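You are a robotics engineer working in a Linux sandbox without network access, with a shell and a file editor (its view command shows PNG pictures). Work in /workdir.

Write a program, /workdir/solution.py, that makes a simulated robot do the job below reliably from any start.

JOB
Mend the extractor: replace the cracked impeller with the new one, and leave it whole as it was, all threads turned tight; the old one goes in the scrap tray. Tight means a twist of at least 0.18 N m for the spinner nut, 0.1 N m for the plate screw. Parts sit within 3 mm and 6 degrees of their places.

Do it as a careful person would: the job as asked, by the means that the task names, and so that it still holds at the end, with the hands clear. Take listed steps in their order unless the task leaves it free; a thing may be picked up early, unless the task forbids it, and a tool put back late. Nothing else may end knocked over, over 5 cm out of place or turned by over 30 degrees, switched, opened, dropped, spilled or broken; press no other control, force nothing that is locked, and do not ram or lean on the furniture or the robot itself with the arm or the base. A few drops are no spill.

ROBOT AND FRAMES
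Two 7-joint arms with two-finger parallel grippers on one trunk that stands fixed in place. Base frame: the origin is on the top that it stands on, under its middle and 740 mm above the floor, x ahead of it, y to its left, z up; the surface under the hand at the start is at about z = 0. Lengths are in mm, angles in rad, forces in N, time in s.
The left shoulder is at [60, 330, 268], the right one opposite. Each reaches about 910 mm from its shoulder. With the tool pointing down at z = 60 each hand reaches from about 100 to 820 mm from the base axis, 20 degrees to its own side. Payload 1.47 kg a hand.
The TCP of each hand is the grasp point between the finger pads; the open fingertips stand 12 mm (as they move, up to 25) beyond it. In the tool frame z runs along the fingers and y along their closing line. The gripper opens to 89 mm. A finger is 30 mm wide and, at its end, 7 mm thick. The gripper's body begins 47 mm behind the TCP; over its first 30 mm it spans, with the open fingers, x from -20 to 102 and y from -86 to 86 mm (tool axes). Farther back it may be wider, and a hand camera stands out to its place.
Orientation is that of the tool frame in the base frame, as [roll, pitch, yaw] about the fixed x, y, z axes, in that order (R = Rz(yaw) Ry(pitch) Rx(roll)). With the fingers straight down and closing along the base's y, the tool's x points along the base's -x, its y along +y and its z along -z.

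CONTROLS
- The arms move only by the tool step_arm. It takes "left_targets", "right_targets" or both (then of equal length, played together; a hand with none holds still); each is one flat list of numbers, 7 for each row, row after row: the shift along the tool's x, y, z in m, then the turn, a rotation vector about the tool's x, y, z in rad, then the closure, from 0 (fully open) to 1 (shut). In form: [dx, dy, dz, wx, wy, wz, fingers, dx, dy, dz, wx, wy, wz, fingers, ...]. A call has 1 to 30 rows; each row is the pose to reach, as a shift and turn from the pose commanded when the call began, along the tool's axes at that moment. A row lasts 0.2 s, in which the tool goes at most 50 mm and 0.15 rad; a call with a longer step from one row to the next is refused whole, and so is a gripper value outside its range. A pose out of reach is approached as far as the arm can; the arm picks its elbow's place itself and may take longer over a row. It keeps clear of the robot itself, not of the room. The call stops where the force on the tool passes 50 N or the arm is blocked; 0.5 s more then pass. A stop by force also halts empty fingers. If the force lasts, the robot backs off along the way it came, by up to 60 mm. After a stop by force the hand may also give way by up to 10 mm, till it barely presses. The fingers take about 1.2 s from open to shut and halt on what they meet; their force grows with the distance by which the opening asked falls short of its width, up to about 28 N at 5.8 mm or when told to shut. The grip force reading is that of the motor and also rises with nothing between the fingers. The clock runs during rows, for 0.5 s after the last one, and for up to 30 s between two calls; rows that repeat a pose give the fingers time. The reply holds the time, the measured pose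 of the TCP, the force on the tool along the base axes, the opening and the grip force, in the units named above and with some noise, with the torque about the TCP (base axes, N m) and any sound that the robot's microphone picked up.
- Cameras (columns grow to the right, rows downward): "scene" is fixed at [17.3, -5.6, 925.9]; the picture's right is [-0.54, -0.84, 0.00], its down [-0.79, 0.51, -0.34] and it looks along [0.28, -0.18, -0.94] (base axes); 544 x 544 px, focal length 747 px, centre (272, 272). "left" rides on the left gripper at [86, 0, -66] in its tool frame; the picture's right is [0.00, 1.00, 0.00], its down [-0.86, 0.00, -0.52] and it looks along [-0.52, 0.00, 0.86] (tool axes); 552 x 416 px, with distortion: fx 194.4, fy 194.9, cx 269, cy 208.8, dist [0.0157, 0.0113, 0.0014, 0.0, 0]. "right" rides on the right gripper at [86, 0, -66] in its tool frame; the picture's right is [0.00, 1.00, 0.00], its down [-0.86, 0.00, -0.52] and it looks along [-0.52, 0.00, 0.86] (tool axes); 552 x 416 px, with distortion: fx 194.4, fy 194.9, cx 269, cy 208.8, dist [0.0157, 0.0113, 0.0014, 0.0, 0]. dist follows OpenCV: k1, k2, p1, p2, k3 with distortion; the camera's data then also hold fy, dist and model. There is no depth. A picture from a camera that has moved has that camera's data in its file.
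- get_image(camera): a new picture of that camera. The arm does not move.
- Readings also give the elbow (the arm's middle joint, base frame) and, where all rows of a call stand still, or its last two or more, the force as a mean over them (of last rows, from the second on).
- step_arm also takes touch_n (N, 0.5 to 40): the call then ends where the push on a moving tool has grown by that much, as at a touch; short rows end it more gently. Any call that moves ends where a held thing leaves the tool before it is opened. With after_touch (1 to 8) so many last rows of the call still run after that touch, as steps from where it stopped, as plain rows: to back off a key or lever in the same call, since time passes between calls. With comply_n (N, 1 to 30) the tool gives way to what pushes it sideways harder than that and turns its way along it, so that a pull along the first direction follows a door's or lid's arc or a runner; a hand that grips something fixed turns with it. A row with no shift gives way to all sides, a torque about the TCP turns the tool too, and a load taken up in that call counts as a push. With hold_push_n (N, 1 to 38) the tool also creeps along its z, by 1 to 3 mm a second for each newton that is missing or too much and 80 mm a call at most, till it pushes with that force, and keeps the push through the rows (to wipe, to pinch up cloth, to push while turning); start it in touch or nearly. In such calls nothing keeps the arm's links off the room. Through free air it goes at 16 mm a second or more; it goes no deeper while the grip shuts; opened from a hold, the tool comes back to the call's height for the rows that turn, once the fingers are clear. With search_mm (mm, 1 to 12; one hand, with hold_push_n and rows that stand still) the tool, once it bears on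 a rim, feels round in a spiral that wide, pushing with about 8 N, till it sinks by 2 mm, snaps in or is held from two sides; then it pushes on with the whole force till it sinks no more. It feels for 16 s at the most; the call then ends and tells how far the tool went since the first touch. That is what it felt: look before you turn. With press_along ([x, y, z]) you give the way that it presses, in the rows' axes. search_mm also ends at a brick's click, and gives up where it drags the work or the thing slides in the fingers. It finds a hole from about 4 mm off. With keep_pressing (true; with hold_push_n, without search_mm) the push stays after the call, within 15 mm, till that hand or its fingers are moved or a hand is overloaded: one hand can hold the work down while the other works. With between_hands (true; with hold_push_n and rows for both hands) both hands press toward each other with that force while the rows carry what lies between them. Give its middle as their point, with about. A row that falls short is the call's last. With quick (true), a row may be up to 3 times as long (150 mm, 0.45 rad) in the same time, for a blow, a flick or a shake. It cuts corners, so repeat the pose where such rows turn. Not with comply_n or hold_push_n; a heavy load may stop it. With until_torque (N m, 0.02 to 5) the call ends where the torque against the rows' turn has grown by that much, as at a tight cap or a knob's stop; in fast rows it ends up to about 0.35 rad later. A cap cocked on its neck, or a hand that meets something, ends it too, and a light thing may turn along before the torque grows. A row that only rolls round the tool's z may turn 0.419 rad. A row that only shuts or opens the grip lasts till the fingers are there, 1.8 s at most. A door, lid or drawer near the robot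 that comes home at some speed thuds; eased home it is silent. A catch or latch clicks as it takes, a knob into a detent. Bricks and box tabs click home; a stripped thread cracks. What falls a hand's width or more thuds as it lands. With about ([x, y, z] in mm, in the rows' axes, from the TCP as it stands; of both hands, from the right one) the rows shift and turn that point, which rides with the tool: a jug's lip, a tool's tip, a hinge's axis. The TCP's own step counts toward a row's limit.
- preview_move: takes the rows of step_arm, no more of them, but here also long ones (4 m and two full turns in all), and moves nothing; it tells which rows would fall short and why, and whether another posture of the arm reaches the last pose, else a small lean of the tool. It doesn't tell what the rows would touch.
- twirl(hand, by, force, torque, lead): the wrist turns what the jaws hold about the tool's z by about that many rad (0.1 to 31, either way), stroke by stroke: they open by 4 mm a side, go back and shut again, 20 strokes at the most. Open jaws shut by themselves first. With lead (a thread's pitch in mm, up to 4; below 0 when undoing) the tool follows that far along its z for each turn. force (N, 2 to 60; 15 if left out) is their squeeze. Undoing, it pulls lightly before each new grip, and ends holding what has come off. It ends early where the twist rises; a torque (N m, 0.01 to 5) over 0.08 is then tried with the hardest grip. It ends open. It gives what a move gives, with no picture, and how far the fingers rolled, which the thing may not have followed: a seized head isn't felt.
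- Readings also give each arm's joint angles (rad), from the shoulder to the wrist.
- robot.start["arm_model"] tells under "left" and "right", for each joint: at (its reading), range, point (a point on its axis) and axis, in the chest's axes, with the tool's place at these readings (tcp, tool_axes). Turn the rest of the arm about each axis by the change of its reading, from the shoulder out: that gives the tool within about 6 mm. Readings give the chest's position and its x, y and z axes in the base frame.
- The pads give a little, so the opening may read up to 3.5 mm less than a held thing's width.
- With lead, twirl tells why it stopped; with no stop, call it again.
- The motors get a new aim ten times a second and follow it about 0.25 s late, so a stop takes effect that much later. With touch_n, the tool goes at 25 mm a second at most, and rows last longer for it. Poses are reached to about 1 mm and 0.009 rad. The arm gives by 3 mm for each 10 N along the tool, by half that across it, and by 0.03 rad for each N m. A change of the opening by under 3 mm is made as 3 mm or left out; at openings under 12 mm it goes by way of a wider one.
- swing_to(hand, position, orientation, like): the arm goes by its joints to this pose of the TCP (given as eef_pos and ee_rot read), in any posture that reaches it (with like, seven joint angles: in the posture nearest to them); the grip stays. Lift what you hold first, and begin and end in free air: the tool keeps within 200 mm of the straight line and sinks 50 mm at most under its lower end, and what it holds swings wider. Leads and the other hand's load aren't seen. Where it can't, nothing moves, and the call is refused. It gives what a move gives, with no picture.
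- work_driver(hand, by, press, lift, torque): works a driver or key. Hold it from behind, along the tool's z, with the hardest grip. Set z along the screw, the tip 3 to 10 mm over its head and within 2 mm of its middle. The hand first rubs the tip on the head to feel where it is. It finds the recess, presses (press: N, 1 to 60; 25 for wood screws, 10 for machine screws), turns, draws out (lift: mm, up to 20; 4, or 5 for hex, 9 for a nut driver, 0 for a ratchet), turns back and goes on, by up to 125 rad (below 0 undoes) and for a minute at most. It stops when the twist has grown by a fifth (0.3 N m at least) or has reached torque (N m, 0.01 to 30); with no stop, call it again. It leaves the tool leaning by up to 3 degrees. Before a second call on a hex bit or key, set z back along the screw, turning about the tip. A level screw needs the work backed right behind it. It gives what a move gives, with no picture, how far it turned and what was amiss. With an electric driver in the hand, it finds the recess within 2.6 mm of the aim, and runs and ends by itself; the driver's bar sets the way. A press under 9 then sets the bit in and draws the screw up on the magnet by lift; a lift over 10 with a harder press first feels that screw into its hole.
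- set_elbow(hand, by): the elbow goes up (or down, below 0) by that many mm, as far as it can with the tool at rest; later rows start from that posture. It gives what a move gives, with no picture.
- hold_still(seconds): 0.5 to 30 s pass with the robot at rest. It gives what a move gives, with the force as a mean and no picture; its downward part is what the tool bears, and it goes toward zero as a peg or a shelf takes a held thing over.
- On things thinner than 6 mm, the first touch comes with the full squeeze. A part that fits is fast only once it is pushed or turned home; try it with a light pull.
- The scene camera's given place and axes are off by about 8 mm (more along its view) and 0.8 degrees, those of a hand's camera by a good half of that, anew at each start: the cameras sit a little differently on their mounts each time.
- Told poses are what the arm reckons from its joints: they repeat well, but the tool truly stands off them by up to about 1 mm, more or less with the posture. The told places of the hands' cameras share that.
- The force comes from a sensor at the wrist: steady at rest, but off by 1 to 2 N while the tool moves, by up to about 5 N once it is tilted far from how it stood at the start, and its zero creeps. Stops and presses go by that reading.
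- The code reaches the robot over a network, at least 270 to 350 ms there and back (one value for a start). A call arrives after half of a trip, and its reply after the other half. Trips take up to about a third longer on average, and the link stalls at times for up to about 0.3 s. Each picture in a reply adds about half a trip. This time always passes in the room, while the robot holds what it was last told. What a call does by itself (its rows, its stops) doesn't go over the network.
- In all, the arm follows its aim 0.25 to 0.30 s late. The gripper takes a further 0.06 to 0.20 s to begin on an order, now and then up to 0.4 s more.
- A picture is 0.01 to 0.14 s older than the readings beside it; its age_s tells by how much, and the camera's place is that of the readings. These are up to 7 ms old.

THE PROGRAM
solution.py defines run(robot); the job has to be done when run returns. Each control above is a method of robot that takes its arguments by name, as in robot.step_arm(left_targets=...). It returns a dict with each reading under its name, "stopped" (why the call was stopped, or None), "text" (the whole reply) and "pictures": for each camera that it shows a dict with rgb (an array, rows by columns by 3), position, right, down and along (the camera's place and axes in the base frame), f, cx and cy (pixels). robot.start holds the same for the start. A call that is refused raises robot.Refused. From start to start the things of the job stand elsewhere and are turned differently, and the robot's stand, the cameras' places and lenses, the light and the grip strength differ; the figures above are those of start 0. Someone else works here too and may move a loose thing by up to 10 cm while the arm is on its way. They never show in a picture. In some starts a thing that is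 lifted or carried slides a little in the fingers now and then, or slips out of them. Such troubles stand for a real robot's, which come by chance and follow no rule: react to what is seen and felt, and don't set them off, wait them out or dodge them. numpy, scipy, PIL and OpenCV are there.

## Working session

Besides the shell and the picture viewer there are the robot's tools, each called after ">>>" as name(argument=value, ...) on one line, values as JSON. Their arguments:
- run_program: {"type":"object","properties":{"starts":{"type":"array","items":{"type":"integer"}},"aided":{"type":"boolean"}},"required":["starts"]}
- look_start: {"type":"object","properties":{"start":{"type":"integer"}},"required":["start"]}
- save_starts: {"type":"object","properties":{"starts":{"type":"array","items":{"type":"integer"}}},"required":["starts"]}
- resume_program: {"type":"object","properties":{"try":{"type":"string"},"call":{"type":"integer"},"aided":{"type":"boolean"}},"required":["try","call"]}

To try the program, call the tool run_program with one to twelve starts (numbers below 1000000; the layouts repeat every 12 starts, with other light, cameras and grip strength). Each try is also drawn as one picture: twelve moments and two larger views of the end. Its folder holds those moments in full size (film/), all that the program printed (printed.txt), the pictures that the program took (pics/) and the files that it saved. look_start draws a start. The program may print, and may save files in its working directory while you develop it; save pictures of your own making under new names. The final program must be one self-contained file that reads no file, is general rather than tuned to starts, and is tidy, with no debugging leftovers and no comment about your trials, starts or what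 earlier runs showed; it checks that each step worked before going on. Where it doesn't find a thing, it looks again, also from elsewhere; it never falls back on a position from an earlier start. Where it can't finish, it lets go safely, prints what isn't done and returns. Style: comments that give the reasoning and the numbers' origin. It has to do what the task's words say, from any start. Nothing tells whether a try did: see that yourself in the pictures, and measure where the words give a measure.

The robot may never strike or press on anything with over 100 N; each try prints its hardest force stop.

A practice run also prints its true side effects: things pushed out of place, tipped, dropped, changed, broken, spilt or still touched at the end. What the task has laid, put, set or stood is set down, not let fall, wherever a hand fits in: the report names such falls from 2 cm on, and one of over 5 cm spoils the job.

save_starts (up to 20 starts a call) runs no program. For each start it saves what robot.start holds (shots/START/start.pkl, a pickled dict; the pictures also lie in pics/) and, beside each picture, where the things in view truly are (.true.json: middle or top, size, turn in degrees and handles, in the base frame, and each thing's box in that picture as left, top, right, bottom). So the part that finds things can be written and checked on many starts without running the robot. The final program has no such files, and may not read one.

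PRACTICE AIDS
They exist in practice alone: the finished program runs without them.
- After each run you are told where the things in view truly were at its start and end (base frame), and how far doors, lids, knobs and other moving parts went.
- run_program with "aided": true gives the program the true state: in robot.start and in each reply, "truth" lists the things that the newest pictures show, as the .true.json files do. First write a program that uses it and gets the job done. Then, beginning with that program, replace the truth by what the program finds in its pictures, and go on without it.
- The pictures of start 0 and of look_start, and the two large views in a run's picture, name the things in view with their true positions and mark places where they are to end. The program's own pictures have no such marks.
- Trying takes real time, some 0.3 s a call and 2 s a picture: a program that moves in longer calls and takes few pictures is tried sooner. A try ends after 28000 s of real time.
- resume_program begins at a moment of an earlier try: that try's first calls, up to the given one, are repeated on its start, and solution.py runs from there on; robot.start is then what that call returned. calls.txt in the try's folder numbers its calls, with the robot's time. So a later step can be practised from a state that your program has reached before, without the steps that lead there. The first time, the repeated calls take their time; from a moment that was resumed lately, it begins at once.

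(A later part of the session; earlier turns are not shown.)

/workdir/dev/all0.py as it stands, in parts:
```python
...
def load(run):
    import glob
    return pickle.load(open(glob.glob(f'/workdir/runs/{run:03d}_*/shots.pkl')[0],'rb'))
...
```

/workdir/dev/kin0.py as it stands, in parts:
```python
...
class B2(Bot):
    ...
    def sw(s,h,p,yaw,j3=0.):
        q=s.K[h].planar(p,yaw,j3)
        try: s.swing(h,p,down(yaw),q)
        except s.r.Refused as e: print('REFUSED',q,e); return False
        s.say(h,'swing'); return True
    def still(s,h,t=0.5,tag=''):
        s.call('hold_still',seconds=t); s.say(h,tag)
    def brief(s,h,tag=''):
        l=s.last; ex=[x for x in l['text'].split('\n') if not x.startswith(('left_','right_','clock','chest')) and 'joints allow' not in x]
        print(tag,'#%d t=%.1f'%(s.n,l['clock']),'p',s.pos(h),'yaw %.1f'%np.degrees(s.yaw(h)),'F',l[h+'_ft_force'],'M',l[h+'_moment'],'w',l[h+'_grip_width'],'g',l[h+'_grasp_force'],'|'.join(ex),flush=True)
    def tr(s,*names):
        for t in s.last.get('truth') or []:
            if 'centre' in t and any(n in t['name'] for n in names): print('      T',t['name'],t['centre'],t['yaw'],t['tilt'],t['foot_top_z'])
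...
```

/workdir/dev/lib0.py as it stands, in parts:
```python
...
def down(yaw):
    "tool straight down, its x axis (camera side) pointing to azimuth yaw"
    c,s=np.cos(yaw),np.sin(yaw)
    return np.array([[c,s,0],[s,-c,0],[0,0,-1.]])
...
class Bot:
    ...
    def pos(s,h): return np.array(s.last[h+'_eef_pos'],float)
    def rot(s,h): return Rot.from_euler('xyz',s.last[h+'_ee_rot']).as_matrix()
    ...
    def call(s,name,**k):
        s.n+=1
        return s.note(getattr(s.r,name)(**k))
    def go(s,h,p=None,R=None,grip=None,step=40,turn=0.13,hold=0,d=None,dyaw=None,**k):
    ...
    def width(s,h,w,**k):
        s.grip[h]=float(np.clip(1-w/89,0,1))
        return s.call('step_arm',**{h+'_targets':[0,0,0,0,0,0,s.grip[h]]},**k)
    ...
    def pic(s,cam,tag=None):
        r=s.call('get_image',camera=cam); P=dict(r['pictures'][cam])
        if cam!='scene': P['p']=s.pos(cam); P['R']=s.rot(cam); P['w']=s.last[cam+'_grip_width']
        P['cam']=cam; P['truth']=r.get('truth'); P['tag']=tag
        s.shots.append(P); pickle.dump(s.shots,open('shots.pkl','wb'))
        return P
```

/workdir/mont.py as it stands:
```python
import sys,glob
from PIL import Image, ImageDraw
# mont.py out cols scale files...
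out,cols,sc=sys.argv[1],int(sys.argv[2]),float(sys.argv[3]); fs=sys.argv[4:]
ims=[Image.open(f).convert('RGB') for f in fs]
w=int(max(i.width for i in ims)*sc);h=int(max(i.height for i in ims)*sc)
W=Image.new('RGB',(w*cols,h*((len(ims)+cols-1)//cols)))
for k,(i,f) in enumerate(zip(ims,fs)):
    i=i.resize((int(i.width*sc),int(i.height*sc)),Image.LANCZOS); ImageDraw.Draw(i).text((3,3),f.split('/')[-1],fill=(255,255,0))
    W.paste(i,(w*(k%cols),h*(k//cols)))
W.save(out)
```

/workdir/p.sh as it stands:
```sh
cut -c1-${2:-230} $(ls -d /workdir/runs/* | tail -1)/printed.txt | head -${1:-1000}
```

```bash
cd /workdir; ./p.sh 100 200
```

```text
 #2 t=1204.0 p [220.3 -93.8 242.5] yaw 170.0 F [0.2, 0.7, -0.4] M [-0.07, -0.01, -0.01] w 29.2 g 27.9 
     screw [221.0, -94.0, 57.0] -113.0 0 [48.0, 66.0]
press rt 3.1 #4 t=1206.3 p [221.3 -93.7 235.8] yaw 170.0 F [0.4, 0.0, 5.9] M [-0.1, -0.09, -0.01] w 29.2 g 27.7 
     screw [221.0, -94.0, 57.0] -113.0 0 [48.0, 66.0]
turn rt 11.4 #6 t=1211.1 p [220.4 -93.5 233.6] yaw -99.8 F [-0.1, 0.4, 7.0] M [-0.11, 0.1, -0.01] w 29.2 g 27.7 
     screw [221.0, -94.0, 56.0] 3.0 0 [47.0, 65.0]
back rt 5.8 #8 t=1215.6 p [220.7 -94.6 233.8] yaw 170.0 F [0.4, 0.4, -0.7] M [-0.06, 0.05, -0.01] w 29.2 g 27.8 
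turn rt 8.1 #9 t=1219.5 p [221.1 -93.5 230.6] yaw -99.8 F [-0.5, 0.0, 4.6] M [-0.15, 0.14, 0.01] w 29.2 g 27.8 
     screw [221.0, -94.0, 56.0] 94.0 0 [47.0, 65.0]
back rt 5.8 #11 t=1224.0 p [220.7 -94.4 230.9] yaw 170.0 F [0.6, 0.8, -0.6] M [-0.08, -0.03, 0.0] w 29.2 g 27.4 
turn rt 9.5 #12 t=1228.1 p [220.9 -94.  230.1] yaw -99.8 F [-0.5, 0.4, 6.1] M [-0.1, 0.08, 0.0] w 29.2 g 27.5 
     screw [221.0, -94.0, 55.0] -176.0 0 [46.0, 64.0]
back rt 6.1 #14 t=1232.6 p [220.7 -94.5 230.3] yaw 170.0 F [1.2, 1.0, -0.3] M [-0.05, -0.1, 0.01] w 29.2 g 27.7 
turn rt 9.0 #15 t=1236.6 p [220.9 -93.9 229.1] yaw -99.6 F [1.0, 1.4, 5.9] M [0.02, -0.02, 0.0] w 29.2 g 27.8 
     screw [221.0, -94.0, 54.0] -85.0 0 [45.0, 63.0]
back rt 5.7 #17 t=1241.1 p [221.1 -94.6 229.3] yaw 170.1 F [0.6, 0.1, 1.3] M [-0.19, -0.02, -0.01] w 29.2 g 28.0 
turn rt 11.5 #18 t=1246.4 p [220.9 -93.8 228.5] yaw -100.0 F [0.0, 0.3, 5.2] M [-0.14, 0.09, 0.01] w 29.2 g 27.8 
     screw [220.0, -95.0, 53.0] 4.0 0 [44.0, 62.0]
back rt 5.6 #20 t=1251.0 p [220.6 -94.2 228.7] yaw 170.0 F [0.6, 0.6, -0.2] M [-0.16, -0.01, 0.0] w 29.2 g 28.2 
turn rt 11.8 #21 t=1256.2 p [220.7 -93.7 227.7] yaw -99.9 F [-0.3, 0.0, 6.2] M [-0.28, 0.13, 0.0] w 29.2 g 27.7 
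     screw [220.0, -95.0, 53.0] 94.0 0 [44.0, 62.0]
back rt 6.0 #23 t=1260.8 p [221.  -94.2 227.9] yaw 170.0 F [1.9, 0.2, -0.3] M [-0.17, -0.13, 0.0] w 29.2 g 27.8 
turn rt 8.9 #24 t=1264.7 p [220.6 -93.9 226.6] yaw -99.9 F [0.6, 0.9, 5.8] M [-0.11, 0.09, -0.01] w 29.2 g 28.0 
     screw [220.0, -95.0, 52.0] -176.0 0 [43.0, 61.0]
back rt 6.3 #26 t=1269.3 p [221.1 -94.9 226.8] yaw 170.2 F [1.5, 0.5, 0.4] M [-0.17, -0.14, 0.01] w 29.2 g 27.8 
slow rt 12.9 #27 t=1275.1 p [220.9 -94.4 226.5] yaw 35.3 F [0.7, -0.9, 6.1] M [-0.43, -0.08, 0.01] w 29.2 g 28.3 
slow rt 13.2 #28 t=1281.0 p [220.6 -94.3 226. ] yaw -99.8 F [-0.2, -0.6, 6.6] M [-0.37, 0.16, -0.01] w 29.2 g 27.6 
     screw [220.0, -95.0, 51.0] -86.0 0 [42.0, 60.0]
back rt 6.0 #30 t=1285.5 p [220.5 -94.7 226.1] yaw 170.0 F [0.0, 0.8, 0.5] M [-0.17, 0.03, 0.0] w 29.2 g 27.8 
slow rt 5.1 #31 t=1287.8 p [221.1 -94.2 226.1] yaw 143.6 F [0.5, 0.6, 0.4] M [-0.13, 0.04, 0.0] w 29.2 g 27.5 stopped in row 8 (right hand): the torque grew by the amount asked; the commanded pose is 
     screw [220.0, -95.0, 51.0] -117.0 0 [42.0, 60.0]
step rt 3.5 #33 t=1289.6 p [221.4 -93.1 226.2] yaw 140.9 F [-0.9, -1.1, 9.6] M [-0.43, 0.2, 0.02] w 29.2 g 27.5 
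step rt 3.2 #34 t=1291.0 p [221.6 -93.4 226.2] yaw 138.0 F [-0.7, -1.5, 8.5] M [-0.5, 0.29, 0.08] w 29.2 g 28.5 
     screw [220.0, -95.0, 51.0] -118.0 0 [42.0, 60.0]
      T fan housing [189.0, -39.0, 31.0] -45.0 0 [0.0, 62.0]
step rt 3.6 #36 t=1292.8 p [221.9 -93.3 226.2] yaw 135.5 F [-0.6, -0.5, 9.4] M [-0.31, 0.18, 0.09] w 29.2 g 27.2 
step rt 3.2 #37 t=1294.2 p [221.2 -93.2 226.2] yaw 132.7 F [-0.7, -1.3, 10.0] M [-0.47, 0.27, 0.13] w 29.2 g 28.3 
     screw [220.0, -95.0, 51.0] -123.0 0 [42.0, 60.0]
      T fan housing [189.0, -39.0, 31.0] -45.0 0 [0.0, 62.0]
step rt 3.6 #39 t=1296.1 p [221.5 -93.1 226.2] yaw 129.8 F [-0.6, -0.6, 9.5] M [-0.26, 0.2, 0.16] w 29.2 g 28.4 
step rt 3.2 #40 t=1297.5 p [221.7 -93.  226.2] yaw 127.1 F [-0.5, -0.6, 9.7] M [-0.35, 0.18, 0.19] w 29.2 g 27.3 
     screw [220.0, -95.0, 51.0] -129.0 0 [42.0, 60.0]
      T fan housing [189.0, -39.0, 31.0] -45.0 0 [0.0, 62.0]
step rt 3.5 #42 t=1299.3 p [221.5 -93.2 226.2] yaw 124.1 F [-0.6, -1.0, 9.5] M [-0.34, 0.16, 0.22] w 29.2 g 28.0 
step rt 3.5 #43 t=1300.8 p [221.7 -93.  226.2] yaw 121.5 F [-0.5, -0.5, 9.4] M [-0.27, 0.21, 0.22] w 29.2 g 28.2 
     screw [220.0, -95.0, 51.0] -134.0 0 [42.0, 60.0]
      T fan housing [189.0, -39.0, 31.0] -45.0 0 [0.0, 62.0]
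step rt 3.6 #45 t=1302.6 p [221.9 -93.  226.1] yaw 118.4 F [-0.6, -0.5, 9.4] M [-0.3, 0.21, 0.24] w 29.2 g 28.0 
step rt 3.3 #46 t=1304.0 p [221.7 -93.6 226.1] yaw 115.8 F [-0.8, -0.8, 7.9] M [-0.38, 0.15, 0.25] w 29.2 g 28.1 
     screw [220.0, -95.0, 51.0] -140.0 0 [42.0, 60.0]
      T fan housing [189.0, -39.0, 31.0] -45.0 0 [0.0, 62.0]
step rt 3.6 #48 t=1305.8 p [221.9 -93.4 226.1] yaw 112.8 F [-0.1, -0.5, 9.4] M [-0.32, 0.23, 0.3] w 29.2 g 27.5 
step rt 3.4 #49 t=1307.2 p [221.8 -93.1 226.1] yaw 110.3 F [-0.3, -0.6, 9.4] M [-0.32, 0.15, 0.37] w 29.2 g 28.1 
     screw [220.0, -95.0, 51.0] -145.0 0 [42.0, 60.0]
      T fan housing [189.0, -39.0, 31.0] -45.0 0 [0.0, 62.0]
step rt 3.5 #51 t=1309.1 p [221.9 -92.9 226.1] yaw 107.6 F [-0.4, -0.4, 9.7] M [-0.32, 0.2, 0.43] w 29.2 g 28.6 
step rt 3.8 #52 t=1310.7 p [221.4 -93.5 226.1] yaw 104.7 F [-1.4, -1.5, 10.3] M [-0.39, 0.25, 0.43] w 29.2 g 27.6 
     screw [220.0, -95.0, 51.0] -151.0 0 [42.0, 60.0]
      T fan housing [189.0, -39.0, 31.0] -45.0 0 [0.0, 62.0]
```

```bash
cd /workdir; tail -8 runs/008*/printed.txt | cut -c1-220; sed -n '30,38p' runs/008*/calls.txt; cat > dev/e22.py <<'E'
def run(robot):
    b=B2(robot); R='right'; L='left'; b.grip[R]=1.; b.grip[L]=1.
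    D=np.radians
    def rows(lst,tag='',**k):
        out=[]; Rm=b.rot(R)
        for d in lst: out+=list(Rm.T@np.array(d[:3],float)/1000)+[0,0,-d[3],1]
        t=time.time(); b.call('step_arm',right_targets=[float(x) for x in out],**k); b.brief(R,tag+' rt %.1f'%(time.time()-t))
    b.still(R); b.go(R,[*b.pos(R)[:2],125],step=5)
    b.width(L,89); b.go(L,d=-100*b.rot(L)[:,2]); b.go(L,[330,300,280],down(0.))
    b.pic(R); b.tr('grille','hous')
    c=np.array([176.84,-47.14]); Y=D(-36.07-90)
    for off in ((0,0,0),(1.5,0,0),(-1,-2,0),(0,0,1.5),(1,1,-.7)):
        print('OFF',off)
        for k in range(2): b.go(R,[*(c+off[:2]),110],down(Y+D(off[2])),step=5,hold=1)
        rows([(0,0,0,0)]*8,'press',hold_push_n=3); b.pic(R); b.tr('grille','hous')
        if off==(1,1,-.7): break
        b.go(R,[*b.pos(R)[:2],110],step=2,touch_n=9); b.brief(R)
    for r in (1,1.5):
        a=np.linspace(0,2*np.pi,17)
        rows([(r*np.cos(x),r*np.sin(x),0,D(r*.8)*np.sin(3*x)) for x in a]+[(0,0,0,0)],'circle %.1f'%r,hold_push_n=3)
    b.pic(R); b.tr('grille','hous')
    for f in (8,15,22,30):
        rows([(0,0,0,0)]*6,'press',hold_push_n=f); b.pic(R); b.tr('grille','hous')
    for k in range(5): b.go(R,d=[0,0,1.],hold=2); b.brief(R,'pull')
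    b.pic(R); b.tr('grille','hous')
E
cat dev/lib0.py dev/kin0.py dev/e22.py > solution.py
```

```text
pull #34 t=53.5 p [174.2 -45.  129. ] yaw -126.0 F [0.1, 0.1, -0.6] M [-0.02, 0.01, -0.01] w 42.0 g 27.7 
      hold #34 t=53.5 p [255.6  27.4  45.9] yaw 54.0 F [0.0, 2.5, 0.2] M [-0.03, 0.23, -0.26] w 70.0 g 27.0 
      T fan housing [187.0, -33.0, 31.0] -36.0 0 [0.0, 62.0]
      T inlet plate [177.0, -47.0, 59.0] -36.0 0 [52.0, 67.0]
      T plate screw [127.0, -11.0, 51.0] -36.0 0 [42.0, 60.0]
      T plate screw [226.0, -83.0, 51.0] -36.0 0 [42.0, 60.0]
      T fan grille [175.0, -45.0, 101.0] -36.0 0 [85.0, 116.0]
      T fan leaflet [495.0, -136.0, 133.0] -89.0 0 [0.0, 265.0]
30 48.8 s step_arm
31 50.2 s step_arm
32 50.5 s get_image
33 52.1 s step_arm
34 53.5 s step_arm
35 53.8 s get_image
```

>>> resume_program(try="008_start6", call=35, aided=true)

```text
start 6: the program ran to its end; ended at 122 s after 47 calls; force stops 0; side effects: xf grille is still touched; picture: runs/029_start6/film.png
truly, at the start (base frame, mm): fan housing middle [185.0, -31.0, 31.0], turned -36.0 degrees; new impeller middle [210.0, 236.0, 17.0], turned -102.0 degrees; inlet plate middle [175.0, -45.0, 59.0], turned -36.0 degrees; plate screw middle [225.0, -81.0, 51.0], turned -36.0 degrees; fan grille middle [175.0, -45.0, 73.0], turned -36.0 degrees; cracked impeller middle [175.0, -45.0, 29.0], turned -36.0 degrees; scrap tray top [270.0, -271.0, 4.0], turned -83.0 degrees; cross screwdriver middle [198.0, -421.0, 114.0], turned -98.0 degrees; fan leaflet middle [495.0, -136.0, 133.0], turned -89.0 degrees; scrap tray middle [270.0, -271.0, 15.0], turned -83.0 degrees; screwdriver stand middle [170.0, -449.0, 43.0], turned -93.0 degrees
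truly, at the end (base frame, mm): fan housing middle [189.0, -31.0, 31.0], turned -36.0 degrees; new impeller middle [210.0, 236.0, 17.0], turned -102.0 degrees; inlet plate middle [179.0, -45.0, 59.0], turned -36.0 degrees; spinner nut middle [179.0, -45.0, 52.0], turned -36.0 degrees; plate screw middle [130.0, -9.0, 51.0], turned -36.0 degrees; plate screw middle [228.0, -81.0, 51.0], turned -36.0 degrees; fan grille middle [179.0, -45.0, 73.0], turned -37.0 degrees; cracked impeller middle [179.0, -45.0, 29.0], turned -36.0 degrees; scrap tray top [270.0, -271.0, 4.0], turned -83.0 degrees; scrap tray middle [270.0, -271.0, 15.0], turned -83.0 degrees; fan leaflet middle [495.0, -136.0, 133.0], turned -89.0 degrees; cross screwdriver middle [198.0, -421.0, 114.0], turned -98.0 degrees; screwdriver stand middle [170.0, -449.0, 43.0], turned -93.0 degrees
2, 2.7] M [0.23, -0.06, 0.01] w 42.0 g 27.9 
      T fan housing [187.0, -35.0, 31.0] -36.0 0 [0.0, 62.0]
      T fan grille [178.0, -46.0, 77.0] -35.0 0 [61.0, 94.0]
 #26 t=89.8 p [177.3 -47.4 108.9] yaw -124.5 F [0.1, -0.2, -0.8] M [0.03, 0.02, -0.01] w 42.0 g 27.5 
OFF (1, 1, -0.7)
press rt 3.4 #29 t=94.7 p [177.4 -45.9 104.9] yaw -126.7 F [0.3, 0.6, 2.9] M [0.2, -0.18, 0.02] w 42.0 g 27.0 
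      T fan housing [187.0, -35.0, 31.0] -36.0 0 [0.0, 62.0]
      T fan grille [178.0, -45.0, 77.0] -37.0 1 [60.0, 94.0]
circle 1.0 rt 9.0 #31 t=99.5 p [178.  -46.7 102.8] yaw -126.7 F [0.8, -1.7, 2.8] M [-0.08, 0.01, 0.0] w 42.0 g 27.5 
circle 1.5 rt 9.1 #32 t=103.9 p [178.  -46.  102.9] yaw -126.7 F [-1.1, -0.1, 3.2] M [-0.1, -0.07, -0.01] w 42.0 g 27.4 
      T fan housing [188.0, -32.0, 31.0] -36.0 0 [0.0, 62.0]
      T fan grille [179.0, -46.0, 75.0] -37.0 0 [59.0, 90.0]
press rt 4.2 #34 t=106.3 p [177.9 -45.8 102.9] yaw -126.7 F [-0.7, -0.2, 8.1] M [-0.16, -0.01, 0.0] w 42.0 g 27.0 
      T fan housing [188.0, -32.0, 31.0] -36.0 0 [0.0, 62.0]
      T fan grille [178.0, -46.0, 74.0] -37.0 0 [59.0, 90.0]
press rt 4.1 #36 t=108.8 p [178.1 -45.5 102.8] yaw -126.7 F [-2.9, -2.3, 13.8] M [-0.2, 0.01, 0.0] w 42.0 g 27.5 
      T fan housing [188.0, -32.0, 31.0] -36.0 0 [0.0, 62.0]
      T fan grille [179.0, -45.0, 74.0] -37.0 0 [59.0, 90.0]
press rt 4.3 #38 t=111.2 p [178.2 -45.3 102.7] yaw -126.6 F [-4.7, -6.1, 22.5] M [-0.24, 0.05, 0.01] w 42.0 g 27.8 
      T fan housing [188.0, -32.0, 31.0] -36.0 0 [0.0, 62.0]
      T fan grille [179.0, -45.0, 74.0] -37.0 0 [59.0, 90.0]
press rt 4.4 #40 t=113.7 p [178.  -45.4 101.5] yaw -126.6 F [-5.3, -8.5, 27.0] M [-0.28, 0.15, 0.05] w 42.0 g 28.1 heard: snap
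      T fan housing [189.0, -31.0, 31.0] -36.0 0 [0.0, 62.0]
      T fan grille [178.0, -45.0, 73.0] -37.0 0 [58.0, 89.0]
pull #42 t=115.6 p [178.1 -45.4 101.4] yaw -126.6 F [-4.6, -7.3, 25.9] M [-0.23, 0.25, 0.03] w 42.0 g 27.8 
pull #43 t=117.0 p [178.1 -45.3 101.3] yaw -126.6 F [-6.3, -9.1, 27.0] M [-0.15, -0.12, 0.08] w 42.0 g 27.2 
pull #44 t=118.4 p [178.2 -45.3 101.2] yaw -126.6 F [-2.0, -3.6, 16.9] M [-0.27, 0.34, 0.13] w 42.0 g 27.4 
pull #45 t=119.8 p [178.2 -45.2 101.1] yaw -126.6 F [-1.9, -2.5, 14.8] M [-0.03, 0.32, -0.19] w 42.0 g 27.1 
pull #46 t=121.2 p [178.2 -45.2 101. ] yaw -126.6 F [0.2, 0.2, 9.6] M [-0.26, 0.41, 0.12] w 42.0 g 27.8 
      T fan housing [189.0, -31.0, 31.0] -36.0 0 [0.0, 62.0]
      T fan grille [179.0, -45.0, 73.0] -37.0 0 [58.0, 89.0]
```

```bash
cd /workdir; ./p.sh 100 200
```

```text
 t=55.2 right p [174.2 -45.  128.6] yaw -126.0 z [ 0.  0. -1.] F [0.1, 0.0, -0.5] M [0.0, 0.01, -0.01] w 42.0 g 27.4 q [0.194, -0.726, 1.002, 2.704, 0.717, 1.016, 2.826] stop None
      T fan housing [187.0, -33.0, 31.0] -36.0 0 [0.0, 62.0]
      T fan grille [175.0, -45.0, 97.0] -36.0 0 [82.0, 113.0]
OFF (0, 0, 0)
press rt 4.0 #9 t=67.5 p [176.8 -46.8 102.8] yaw -126.5 F [-1.6, -1.1, 2.7] M [-0.09, -0.1, -0.01] w 42.0 g 27.7 
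      T fan housing [187.0, -33.0, 31.0] -36.0 0 [0.0, 62.0]
      T fan grille [177.0, -46.0, 75.0] -37.0 0 [59.0, 91.0]
 #11 t=69.5 p [176.8 -47.2 108.3] yaw -126.5 F [0.1, -0.2, -0.7] M [0.02, 0.0, -0.01] w 42.0 g 27.9 
OFF (1.5, 0, 0)
press rt 3.9 #14 t=74.3 p [178.3 -47.1 102.8] yaw -126.0 F [-0.9, -1.3, 3.4] M [0.01, 0.04, 0.0] w 42.0 g 27.2 
      T fan housing [189.0, -33.0, 31.0] -36.0 0 [0.0, 62.0]
      T fan grille [179.0, -47.0, 75.0] -36.0 0 [59.0, 90.0]
 #16 t=76.4 p [178.  -47.3 108.6] yaw -126.0 F [0.1, 0.2, -0.9] M [-0.03, 0.01, 0.0] w 42.0 g 27.7 
OFF (-1, -2, 0)
press rt 3.9 #19 t=81.2 p [175.9 -49.3 102.9] yaw -126.0 F [0.3, 0.0, -0.7] M [-0.01, 0.03, -0.01] w 42.0 g 27.5 
      T fan housing [187.0, -35.0, 31.0] -36.0 0 [0.0, 62.0]
      T fan grille [176.0, -49.0, 75.0] -36.0 0 [59.0, 91.0]
 #21 t=83.2 p [176.  -49.1 110.1] yaw -126.0 F [0.0, -0.3, -0.7] M [0.05, -0.01, -0.01] w 42.0 g 27.9 
OFF (0, 0, 1.5)
press rt 3.6 #24 t=88.0 p [177.8 -46.8 105.5] yaw -124.5 F [0.0, -0.2, 2.7] M [0.23, -0.06, 0.01] w 42.0 g 27.9 
      T fan housing [187.0, -35.0, 31.0] -36.0 0 [0.0, 62.0]
      T fan grille [178.0, -46.0, 77.0] -35.0 0 [61.0, 94.0]
 #26 t=89.8 p [177.3 -47.4 108.9] yaw -124.5 F [0.1, -0.2, -0.8] M [0.03, 0.02, -0.01] w 42.0 g 27.5 
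OFF (1, 1, -0.7)
press rt 3.4 #29 t=94.7 p [177.4 -45.9 104.9] yaw -126.7 F [0.3, 0.6, 2.9] M [0.2, -0.18, 0.02] w 42.0 g 27.0 
      T fan housing [187.0, -35.0, 31.0] -36.0 0 [0.0, 62.0]
      T fan grille [178.0, -45.0, 77.0] -37.0 1 [60.0, 94.0]
circle 1.0 rt 9.0 #31 t=99.5 p [178.  -46.7 102.8] yaw -126.7 F [0.8, -1.7, 2.8] M [-0.08, 0.01, 0.0] w 42.0 g 27.5 
circle 1.5 rt 9.1 #32 t=103.9 p [178.  -46.  102.9] yaw -126.7 F [-1.1, -0.1, 3.2] M [-0.1, -0.07, -0.01] w 42.0 g 27.4 
      T fan housing [188.0, -32.0, 31.0] -36.0 0 [0.0, 62.0]
      T fan grille [179.0, -46.0, 75.0] -37.0 0 [59.0, 90.0]
press rt 4.2 #34 t=106.3 p [177.9 -45.8 102.9] yaw -126.7 F [-0.7, -0.2, 8.1] M [-0.16, -0.01, 0.0] w 42.0 g 27.0 
      T fan housing [188.0, -32.0, 31.0] -36.0 0 [0.0, 62.0]
      T fan grille [178.0, -46.0, 74.0] -37.0 0 [59.0, 90.0]
press rt 4.1 #36 t=108.8 p [178.1 -45.5 102.8] yaw -126.7 F [-2.9, -2.3, 13.8] M [-0.2, 0.01, 0.0] w 42.0 g 27.5 
      T fan housing [188.0, -32.0, 31.0] -36.0 0 [0.0, 62.0]
      T fan grille [179.0, -45.0, 74.0] -37.0 0 [59.0, 90.0]
press rt 4.3 #38 t=111.2 p [178.2 -45.3 102.7] yaw -126.6 F [-4.7, -6.1, 22.5] M [-0.24, 0.05, 0.01] w 42.0 g 27.8 
      T fan housing [188.0, -32.0, 31.0] -36.0 0 [0.0, 62.0]
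      T fan grille [179.0, -45.0, 74.0] -37.0 0 [59.0, 90.0]
press rt 4.4 #40 t=113.7 p [178.  -45.4 101.5] yaw -126.6 F [-5.3, -8.5, 27.0] M [-0.28, 0.15, 0.05] w 42.0 g 28.1 heard: snap
      T fan housing [189.0, -31.0, 31.0] -36.0 0 [0.0, 62.0]
      T fan grille [178.0, -45.0, 73.0] -37.0 0 [58.0, 89.0]
pull #42 t=115.6 p [178.1 -45.4 101.4] yaw -126.6 F [-4.6, -7.3, 25.9] M [-0.23, 0.25, 0.03] w 42.0 g 27.8 
pull #43 t=117.0 p [178.1 -45.3 101.3] yaw -126.6 F [-6.3, -9.1, 27.0] M [-0.15, -0.12, 0.08] w 42.0 g 27.2 
pull #44 t=118.4 p [178.2 -45.3 101.2] yaw -126.6 F [-2.0, -3.6, 16.9] M [-0.27, 0.34, 0.13] w 42.0 g 27.4 
pull #45 t=119.8 p [178.2 -45.2 101.1] yaw -126.6 F [-1.9, -2.5, 14.8] M [-0.03, 0.32, -0.19] w 42.0 g 27.1 
pull #46 t=121.2 p [178.2 -45.2 101. ] yaw -126.6 F [0.2, 0.2, 9.6] M [-0.26, 0.41, 0.12] w 42.0 g 27.8 
      T fan housing [189.0, -31.0, 31.0] -36.0 0 [0.0, 62.0]
      T fan grille [179.0, -45.0, 73.0] -37.0 0 [58.0, 89.0]
```

```bash
cd /workdir; for r in 010 011 012 013; do echo == $r; grep -v "^      T" runs/${r}*/printed.txt | cut -c1-250 | head -12; done; python3 - <<'E'
import pickle,numpy as np
np.set_printoptions(precision=2,suppress=True,linewidth=200)
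s=pickle.load(open('/workdir/shots/0/start.pkl','rb'))
m=s['arm_model']['right']
for k in m: print(k,np.array(m[k]))
print(s.keys()); print(s['pictures']['right'].keys())
E
```

```text
== 010
 #3 t=116.1 p [ 198.4 -423.8  191.5] yaw -2.6 F [-0.3, 0.1, 0.0] M [-0.01, -0.05, 0.01] w 70.0 g 0.0 
grip #5 t=118.3 p [ 197.7 -423.2  191.9] yaw -2.6 F [0.2, -0.1, 0.5] M [-0.01, -0.01, 0.0] w 30.0 g 27.8 
 t=119.6 right p [ 197.7 -423.2  191.9] yaw -2.6 z [ 0.    0.01 -1.  ] F [0.0, 0.0, 0.5] M [-0.03, -0.01, 0.0] w 30.0 g 27.8 q [-0.407, -1.25, -0.157, 2.955, -0.145, 1.435, -0.391] stop None
 #8 t=122.2 p [ 197.7 -424.2  221.1] yaw -2.6 F [0.1, 0.0, -0.8] M [0.01, 0.0, 0.0] w 19.5 g 23.0 stopped in row 7 (right hand): the held thing left the tool; the commanded pose is now the measured one
 #9 t=124.8 p [ 197.8 -423.9  301.8] yaw -2.6 F [0.3, -0.2, -1.0] M [0.04, 0.03, 0.0] w 19.5 g 28.1 
[{'name': 'cross screwdriver', 'centre': [200.0, -427.0, 197.0], 'size': [204.0, 34.0, 31.0], 'yaw': -90.0, 'tilt': 87, 'foot_top_z': [94.0, 300.0], 'handles': [[200.0, -424.0, 254.0]]}, {'name': 'screwdriver stand', 'centre': [171.0, -453.0, 43.0], 
 t=129.4 right p [225.8 -82.2 302.7] yaw 54.1 z [ 0. -0. -1.] F [0.0, 0.1, -0.7] M [-0.01, -0.01, 0.0] w 19.5 g 28.1 q [0.133, -0.798, 0.59, 2.356, 0.407, 1.497, -0.405] stop None
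 t=130.6 right p [229.2 -80.1 262.9] yaw 53.8 z [ 0.01  0.01 -1.  ] F [-0.5, 0.3, 27.6] M [-0.05, 0.13, -0.05] w 19.5 g 28.4 q [0.136, -0.813, 0.635, 2.473, 0.459, 1.375, -0.419] stop None
 t=132.3 right p [229.1 -78.8 262.6] yaw 53.9 z [ 0.01  0.01 -1.  ] F [-0.6, -0.2, 1.9] M [-0.09, 0.08, 0.0] w 19.5 g 27.9 q [0.145, -0.806, 0.634, 2.471, 0.456, 1.372, -0.414] stop stopped in row 1 (right hand): the force on the tool passed its limi
wd #16 t=174.4 p [230.9 -89.  261.6] yaw -160.6 F [0.3, 0.0, 0.0] M [0.03, -0.01, -0.01] w 19.5 g 27.5 stops so far: 1, the hardest at 55 N|turned: -5.009|stopped: the bit has left its recess
 t=174.4 right p [230.9 -89.  261.6] yaw -160.6 z [-0.05  0.03 -1.  ] F [0.3, 0.0, 0.0] M [0.03, -0.01, -0.01] w 19.5 g 27.5 q [1.693, -0.785, -0.597, 2.482, -0.367, 1.356, -2.157] stop the bit has left its recess
== 011
grip #4 t=117.3 p [ 198.9 -420.2  228.3] yaw -2.7 F [-0.2, 0.5, 0.2] M [-0.07, -0.03, -0.01] w 19.5 g 27.8 
grip #7 t=122.3 p [ 198.1 -419.7  220. ] yaw -3.2 F [-0.3, 0.3, 0.0] M [-0.01, -0.06, 0.0] w 19.5 g 28.1 
grip #10 t=126.7 p [ 198.7 -419.9  212. ] yaw -2.6 F [0.2, 0.7, 0.3] M [-0.04, 0.02, 0.0] w 30.0 g 27.3 
grip #13 t=131.2 p [ 198.2 -419.7  204.5] yaw -3.1 F [0.1, 0.2, 0.4] M [-0.02, 0.0, 0.0] w 30.0 g 28.1 
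grip #16 t=135.6 p [ 198.8 -420.4  195.8] yaw -3.1 F [0.0, 0.7, 0.7] M [-0.02, -0.02, 0.01] w 30.0 g 28.5 
grip #19 t=140.0 p [ 198.9 -420.5  188.6] yaw -3.1 F [-0.1, 0.4, 0.6] M [-0.01, -0.04, 0.0] w 30.0 g 28.8 
grip #22 t=144.4 p [ 197.6 -419.9  179.8] yaw -2.9 F [0.0, 0.1, 0.3] M [0.01, 0.0, 0.0] w 29.5 g 27.9 
grip #24 t=147.8 p [ 197.7 -419.9  179.8] yaw -2.9 F [-0.1, 0.2, 0.5] M [0.0, -0.03, 0.0] w 29.5 g 27.5 
 #26 t=149.9 p [ 197.7 -419.7  182.5] yaw -2.9 F [-0.1, 0.4, -0.8] M [-0.05, -0.03, 0.0] w 29.5 g 27.9 
 #27 t=151.5 p [ 197.6 -419.6  185.2] yaw -2.9 F [-0.2, 0.1, -0.8] M [-0.01, -0.04, -0.01] w 29.5 g 28.1 
 #28 t=153.1 p [ 197.6 -419.6  188.6] yaw -2.9 F [0.0, 0.1, -0.7] M [-0.01, 0.0, 0.0] w 29.5 g 28.0 
 #29 t=154.7 p [ 197.7 -419.7  191.7] yaw -2.9 F [-0.1, 0.1, -0.8] M [-0.02, -0.02, -0.01] w 29.5 g 28.0 
== 012
 #4 t=117.3 p [ 198.9 -417.   183.3] yaw -7.9 F [0.0, -0.2, -0.1] M [0.04, -0.01, 0.0] w 60.0 g 0.0 
grip #5 t=119.1 p [ 199.  -417.   183.5] yaw -7.9 F [-0.1, 0.4, 0.6] M [0.12, -0.06, 0.0] w 30.8 g 27.2 
 #7 t=121.4 p [ 197.1 -424.8  186.7] yaw -8.2 F [-0.2, 0.2, -0.5] M [-0.22, 0.04, -0.01] w 30.5 g 28.0 
 #8 t=124.6 p [ 198.2 -425.7  297.3] yaw -8.2 F [0.0, -0.1, -0.9] M [0.02, -0.02, 0.0] w 30.0 g 28.1 
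 t=129.1 right p [225.5 -82.6 302. ] yaw 54.2 z [-0.  0. -1.] F [0.0, -0.2, -1.0] M [0.04, 0.0, 0.0] w 30.0 g 28.1 q [0.11, -0.812, 0.6, 2.36, 0.426, 1.504, -0.426] stop None
 t=133.4 right p [226.3 -82.9 236.9] yaw 53.6 z [-0.  0. -1.] F [-0.2, 0.0, -0.4] M [-0.01, -0.05, 0.0] w 30.0 g 27.7 q [0.136, -0.806, 0.672, 2.531, 0.483, 1.328, -0.424] stop None
wd #15 t=172.5 p [219.1 -91.9 227.8] yaw -154.6 F [-0.1, -0.3, 0.5] M [-0.01, -0.04, 0.0] w 29.5 g 27.5 turned: -6.58|stopped: the bit has left its recess
 t=172.5 right p [219.1 -91.9 227.8] yaw -154.6 z [-0.01  0.   -1.  ] F [-0.1, -0.3, 0.5] M [-0.01, -0.04, 0.0] w 29.5 g 27.5 q [1.789, -0.841, -0.654, 2.583, -0.483, 1.316, -2.136] stop the bit has left its recess
69.69080257415771
 t=177.9 right p [225.9 -82.6 232.5] yaw 53.8 z [ 0. -0. -1.] F [0.2, -0.1, -0.7] M [0.01, 0.0, -0.01] w 29.5 g 27.3 q [1.185, -0.618, -0.175, 2.569, -0.112, 1.185, 0.147] stop None
wd #18 t=194.8 p [225. -95. 228.] yaw -86.9 F [0.3, -0.4, -0.7] M [0.06, 0.03, 0.0] w 29.5 g 28.0 turned: -2.81|stopped: the bit has left its recess
 t=194.8 right p [225. -95. 228.] yaw -86.9 z [-0.01 -0.03 -1.  ] F [0.3, -0.4, -0.7] M [0.06, 0.03, 0.0] w 29.5 g 28.0 q [2.14, -1.079, -0.859, 2.524, -0.721, 1.546, -3.081] stop the bit has left its recess
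== 013
 #4 t=117.7 p [ 198.4 -417.   184.6] yaw -3.1 F [0.1, 0.0, 0.2] M [0.01, 0.01, 0.0] w 60.0 g 0.0 
grip #5 t=119.3 p [ 198.3 -417.   184.6] yaw -3.1 F [-0.1, 0.1, 0.2] M [0.0, -0.01, 0.0] w 29.5 g 28.1 
 #7 t=122.8 p [ 198.1 -417.5  294.1] yaw -3.1 F [-0.3, 0.1, -0.7] M [-0.02, -0.05, 0.0] w 30.0 g 27.6 
 t=128.2 right p [227.2 -84.4 302.1] yaw 54.2 z [ 0. -0. -1.] F [0.0, -0.3, -0.8] M [0.05, -0.02, 0.0] w 29.5 g 28.6 q [0.122, -0.806, 0.59, 2.361, 0.41, 1.499, -0.419] stop None
 t=132.3 right p [225.8 -83.6 246.1] yaw 54.1 z [ 0. -0. -1.] F [-0.1, 0.5, -2.2] M [0.12, -0.07, -0.03] w 29.5 g 27.8 q [0.138, -0.813, 0.656, 2.512, 0.471, 1.353, -0.429] stop stopped in row 1 (right hand): the force on the tool changed by as much 
wd #14 t=179.4 p [227.6 -91.6 244.6] yaw -92.6 F [0.3, -0.5, 0.2] M [-0.01, -0.05, 0.0] w 29.5 g 27.4 turned: -6.999|stopped: the bit has left its recess
 t=179.4 right p [227.6 -91.6 244.6] yaw -92.6 z [ 0.01 -0.   -1.  ] F [0.3, -0.5, 0.2] M [-0.01, -0.05, 0.0] w 29.5 g 27.4 q [2.187, -1.127, -0.834, 2.492, -0.747, 1.6, -2.944] stop the bit has left its recess
88.28323578834534
at [-1.06 -0.42  0.44  2.22  0.18  1.31  2.44]
range [[-3.05  3.05]
 [-2.02  2.06]
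 [-3.05  3.05]
 [-0.05  3.16]
 [-3.05  3.05]
 [-1.66  3.11]
 [-3.05  3.05]]
point [[  60.  -330.     0. ]
 [  60.  -330.     0. ]
 [   1.2 -225.2  267.3]
 [  42.  -251.9  286.7]
 [ 319.8 -466.2  271.9]
 [ 319.8 -466.2  271.9]
 [ 378.  -514.9  174.9]]
axis [[ 0.    0.    1.  ]
 [ 0.87  0.49  0.  ]
 [-0.2   0.36  0.91]
 [ 0.6   0.78 -0.18]
 [ 0.74 -0.62 -0.26]
 [ 0.64  0.77  0.  ]
 [-0.    0.   -1.  ]]
slides [False False False False False False False]
tcp [ 378.  -514.8   25.1]
tool_axes [[-1. -0.  0.]
 [-0.  1.  0.]
 [-0.  0. -1.]]
dict_keys(['stopped', 'text', 'clock', 'left_eef_pos', 'left_ee_rot', 'left_ft_force', 'left_moment', 'left_grip_width', 'left_grasp_force', 'left_joint angles', 'left_elbow', 'right_eef_pos', 'right_ee_rot', 'right_ft_force', 'right_moment', 'right_grip_width', 'right_grasp_force', 'right_joint angles', 'right_elbow', 'chest position', 'chest axes', 'pictures', 'arm_model'])
dict_keys(['position', 'right', 'down', 'along', 'f', 'cx', 'cy', 'fy', 'dist', 'model', 'age_s', 'rgb'])
```

```bash
cd /workdir; ls shots/0 shots/0/pics; python3 mont.py v1.png 4 0.85 $(for i in 0 1 2 3 4 5 6 7 8 9 10 11; do ls shots/$i/pics/*scene.png; done)
```

```text
shots/0:
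pics
start.pkl

shots/0/pics:
000_left.json
000_left.png
000_left.true.json
000_right.json
000_right.png
000_right.true.json
000_scene.json
000_scene.png
000_scene.true.json
```

View /workdir/v1.png

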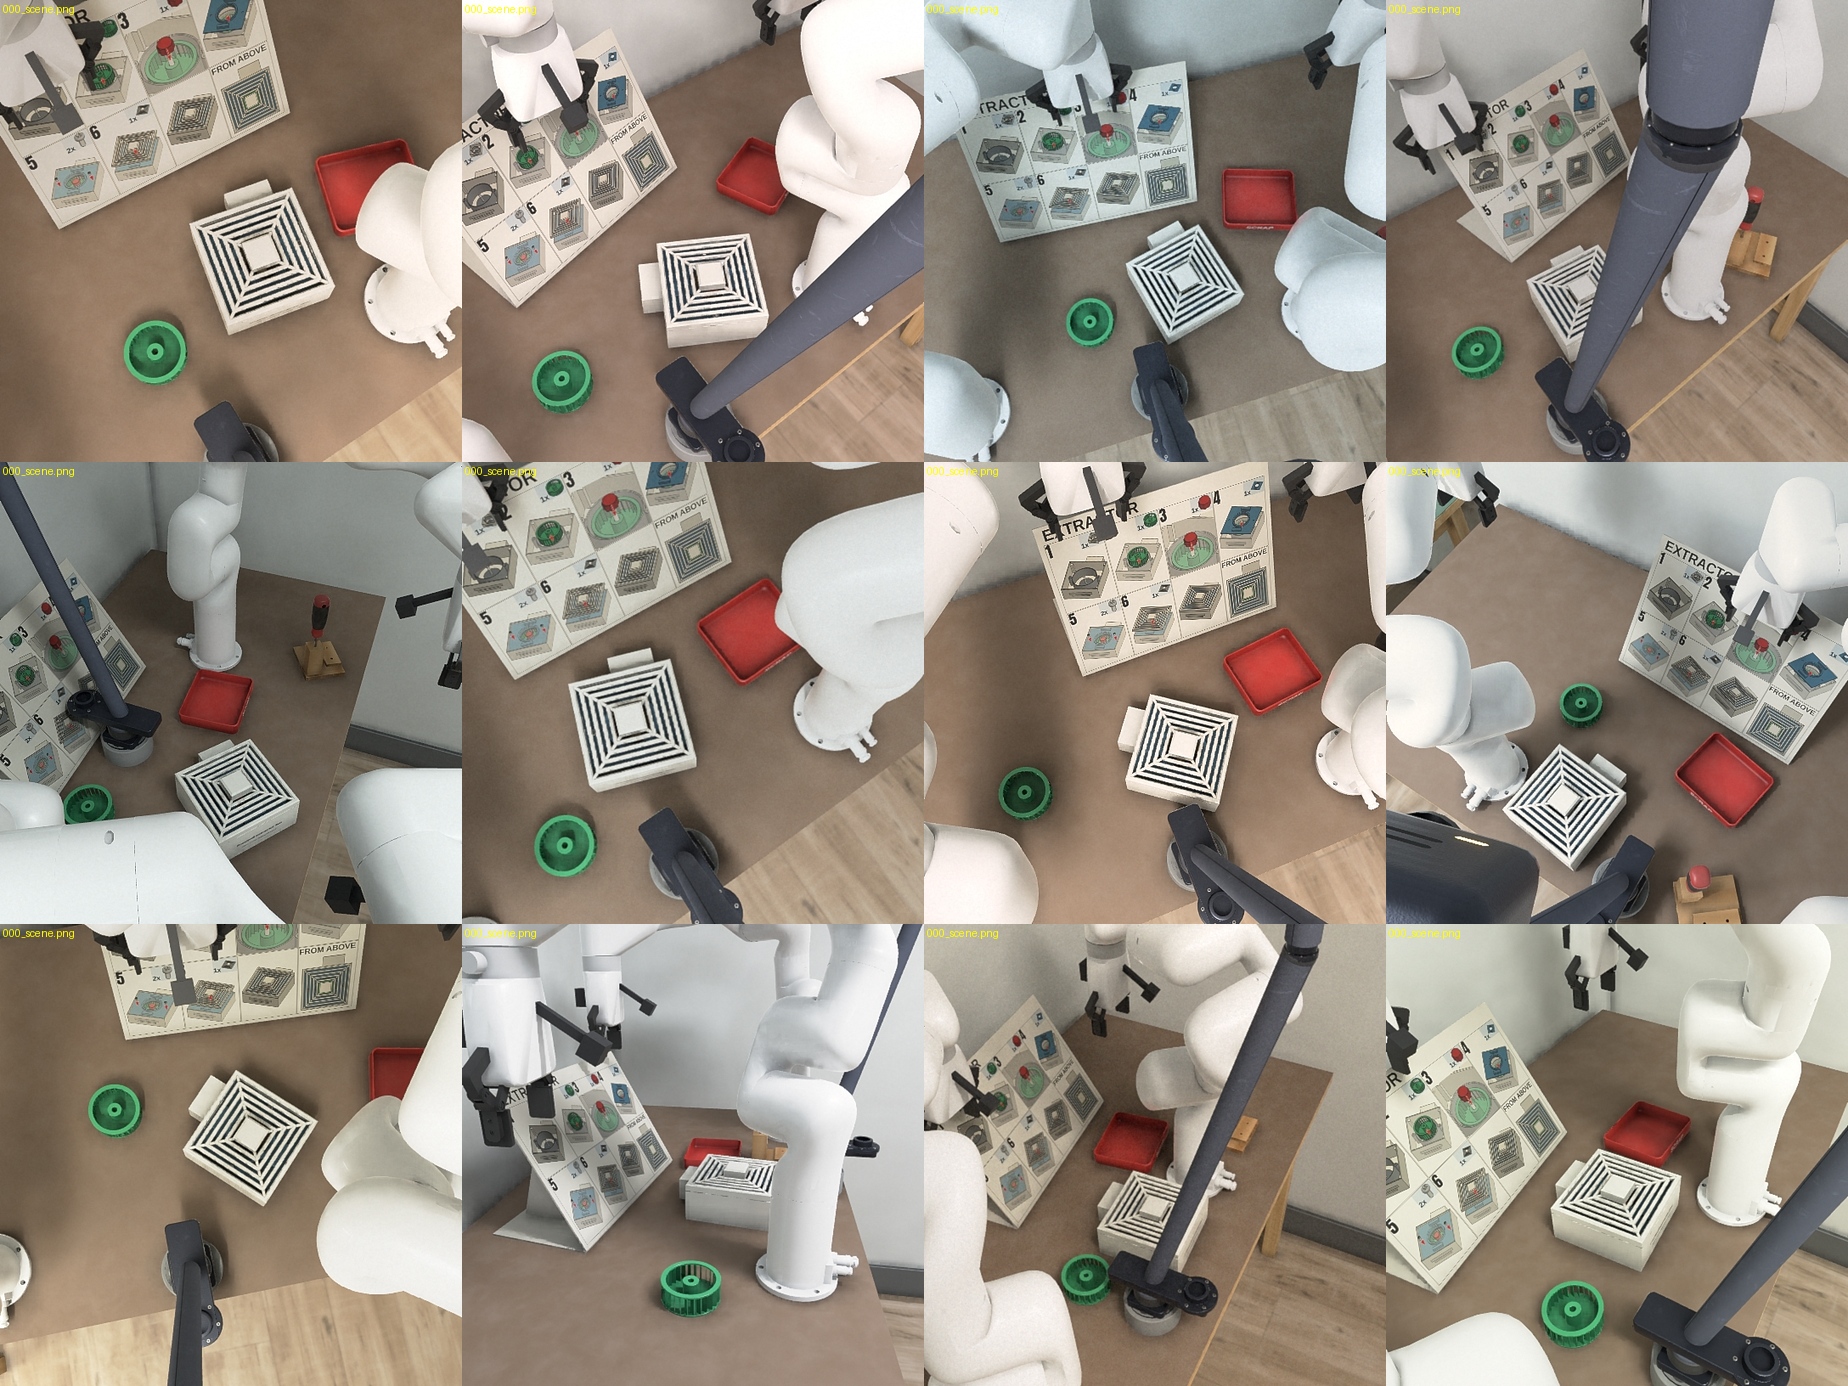

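```bash
cd /workdir; cat > dev/e23.py <<'E'
def run(robot):
    b=B2(robot); R='right'; L='left'; D=np.radians
    def prev(h,poses,g):
        p0,R0=b.pos(h),b.rot(h); out=[]
        for p,Rm in poses: out+=list(R0.T@(np.array(p)-p0)/1000)+list(Rot.from_matrix(R0.T@Rm).as_rotvec())+[g]
        try: return robot.preview_move(**{h+'_targets':[float(x) for x in out]})['text']
        except robot.Refused as e: return 'REF %s'%e
    b.sw(L,[300,450,330],.4)
    b.sw(R,[300,-200,330],.5)
    print('--- mast')
    for az in (0,-45,-90):
      u=np.array([np.cos(D(az)),np.sin(D(az)),0])
      for z in (300,230,130,70):
        for rel,g in ((0,.66),(90,.66),(90,0),(180,.66)):
            poses=[(u*r+[0,0,z],down(D(az+rel))) for r in range(200,19,-10)]
            print('az',az,'z',z,'rel',rel,'g',g,prev(R,poses,g)[:330].replace('\n',' | '))
    print('--- base')
    for az in (-45,-90):
      u=np.array([np.cos(D(az)),np.sin(D(az)),0])
      b.sw(R,u*260+[60,-330,330],D(az))
      for z in (290,184,60):
        for rel in (0,60):
            poses=[(u*r+[60,-330,z],down(D(az+rel))) for r in range(250,59,-10)]
            print('az',az,'z',z,'rel',rel,prev(R,poses,.5)[:330].replace('\n',' | '))
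E
cat dev/lib0.py dev/kin0.py dev/e23.py > solution.py
```

```text
(no output)
```

>>> run_program(starts=[6], aided=true)

```text
start 6: the program ran to its end; ended at 30 s after 64 calls; force stops 0; side effects: none; picture: runs/030_start6/film.png
truly, at the start (base frame, mm): fan housing middle [185.0, -31.0, 31.0], turned -36.0 degrees; new impeller middle [210.0, 236.0, 17.0], turned -102.0 degrees; inlet plate middle [175.0, -45.0, 59.0], turned -36.0 degrees; plate screw middle [225.0, -81.0, 51.0], turned -36.0 degrees; fan grille middle [175.0, -45.0, 73.0], turned -36.0 degrees; cracked impeller middle [175.0, -45.0, 29.0], turned -36.0 degrees; scrap tray top [270.0, -271.0, 4.0], turned -83.0 degrees; cross screwdriver middle [198.0, -421.0, 114.0], turned -98.0 degrees; fan leaflet middle [495.0, -136.0, 133.0], turned -89.0 degrees; scrap tray middle [270.0, -271.0, 15.0], turned -83.0 degrees; screwdriver stand middle [170.0, -449.0, 43.0], turned -93.0 degrees
truly, at the end (base frame, mm): fan housing middle [185.0, -31.0, 31.0], turned -36.0 degrees; new impeller middle [210.0, 236.0, 17.0], turned -102.0 degrees; inlet plate middle [175.0, -45.0, 59.0], turned -36.0 degrees; fan grille middle [175.0, -45.0, 73.0], turned -36.0 degrees; cracked impeller middle [175.0, -45.0, 29.0], turned -36.0 degrees; scrap tray top [270.0, -271.0, 4.0], turned -83.0 degrees; cross screwdriver middle [198.0, -421.0, 114.0], turned -98.0 degrees; screwdriver stand middle [170.0, -449.0, 43.0], turned -93.0 degrees
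 rel 60 right hand would fall short: row 15, 16, 17, 18, 19, 20 (row 15: the arm would meet the robot's body; short by 10.0 mm and 0.0 rad; no clear posture reaches the last pose from here)
az -45 z 184 rel 0 right hand would fall short: row 14, 15, 16, 17, 18, 19, 20 (row 14: the arm would meet the robot's body; short by 8.0 mm and 0.0 rad; no clear posture reaches the last pose from here)
az -45 z 184 rel 60 right hand would fall short: row 13, 14, 15, 16, 17, 18, 19, 20 (row 13: the arm would meet the robot's body; short by 4.0 mm and 0.0 rad; no clear posture reaches the last pose from here)
az -45 z 60 rel 0 right hand would fall short: row 10, 11, 12, 13, 14, 15, 16, 17, 18, 19, 20 (row 10: joint 4 at its end (1 is at the shoulder); short by 6.0 mm and 0.0 rad; no clear posture reaches the last pose from here)
az -45 z 60 rel 60 right hand would fall short: row 10, 11, 12, 13, 14, 15, 16, 17, 18, 19, 20 (row 10: joint 4 at its end (1 is at the shoulder); short by 6.0 mm and 0.0 rad; no clear posture reaches the last pose from here)
swing t=28.0 right p [  59.4 -590.1  330.6] yaw -90.1 z [ 0.  0. -1.] F [0.3, -0.3, 0.1] M [0.05, 0.04, -0.01] w 88.8 g 0.0 q [-1.58, -0.749, 0.003, 2.374, 0.003, 1.522, -0.005] stop None
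az -90 z 290 rel 0 right hand would fall short: row 18, 19, 20 (row 18: the arm would meet the robot's body; short by 7.0 mm and 0.0 rad; no clear posture reaches the last pose from here)
az -90 z 290 rel 60 right hand would fall short: row 15, 16, 17, 18, 19, 20 (row 15: the arm would meet the robot's body; short by 10.0 mm and 0.0 rad; no clear posture reaches the last pose from here)
az -90 z 184 rel 0 right hand would fall short: row 14, 15, 16, 17, 18, 19, 20 (row 14: the arm would meet the robot's body; short by 6.0 mm and 0.0 rad; no clear posture reaches the last pose from here)
az -90 z 184 rel 60 right hand would fall short: row 12, 13, 14, 15, 16, 17, 18, 19, 20 (row 12: the arm would meet the robot's body; short by 6.0 mm and 0.0 rad; no clear posture reaches the last pose from here)
az -90 z 60 rel 0 right hand would fall short: row 10, 11, 12, 13, 14, 15, 16, 17, 18, 19, 20 (row 10: joint 4 at its end (1 is at the shoulder); short by 8.0 mm and 0.0 rad; no clear posture reaches the last pose from here)
az -90 z 60 rel 60 right hand would fall short: row 10, 11, 12, 13, 14, 15, 16, 17, 18, 19, 20 (row 10: joint 4 at its end (1 is at the shoulder); short by 8.0 mm and 0.0 rad; no clear posture reaches the last pose from here)
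```

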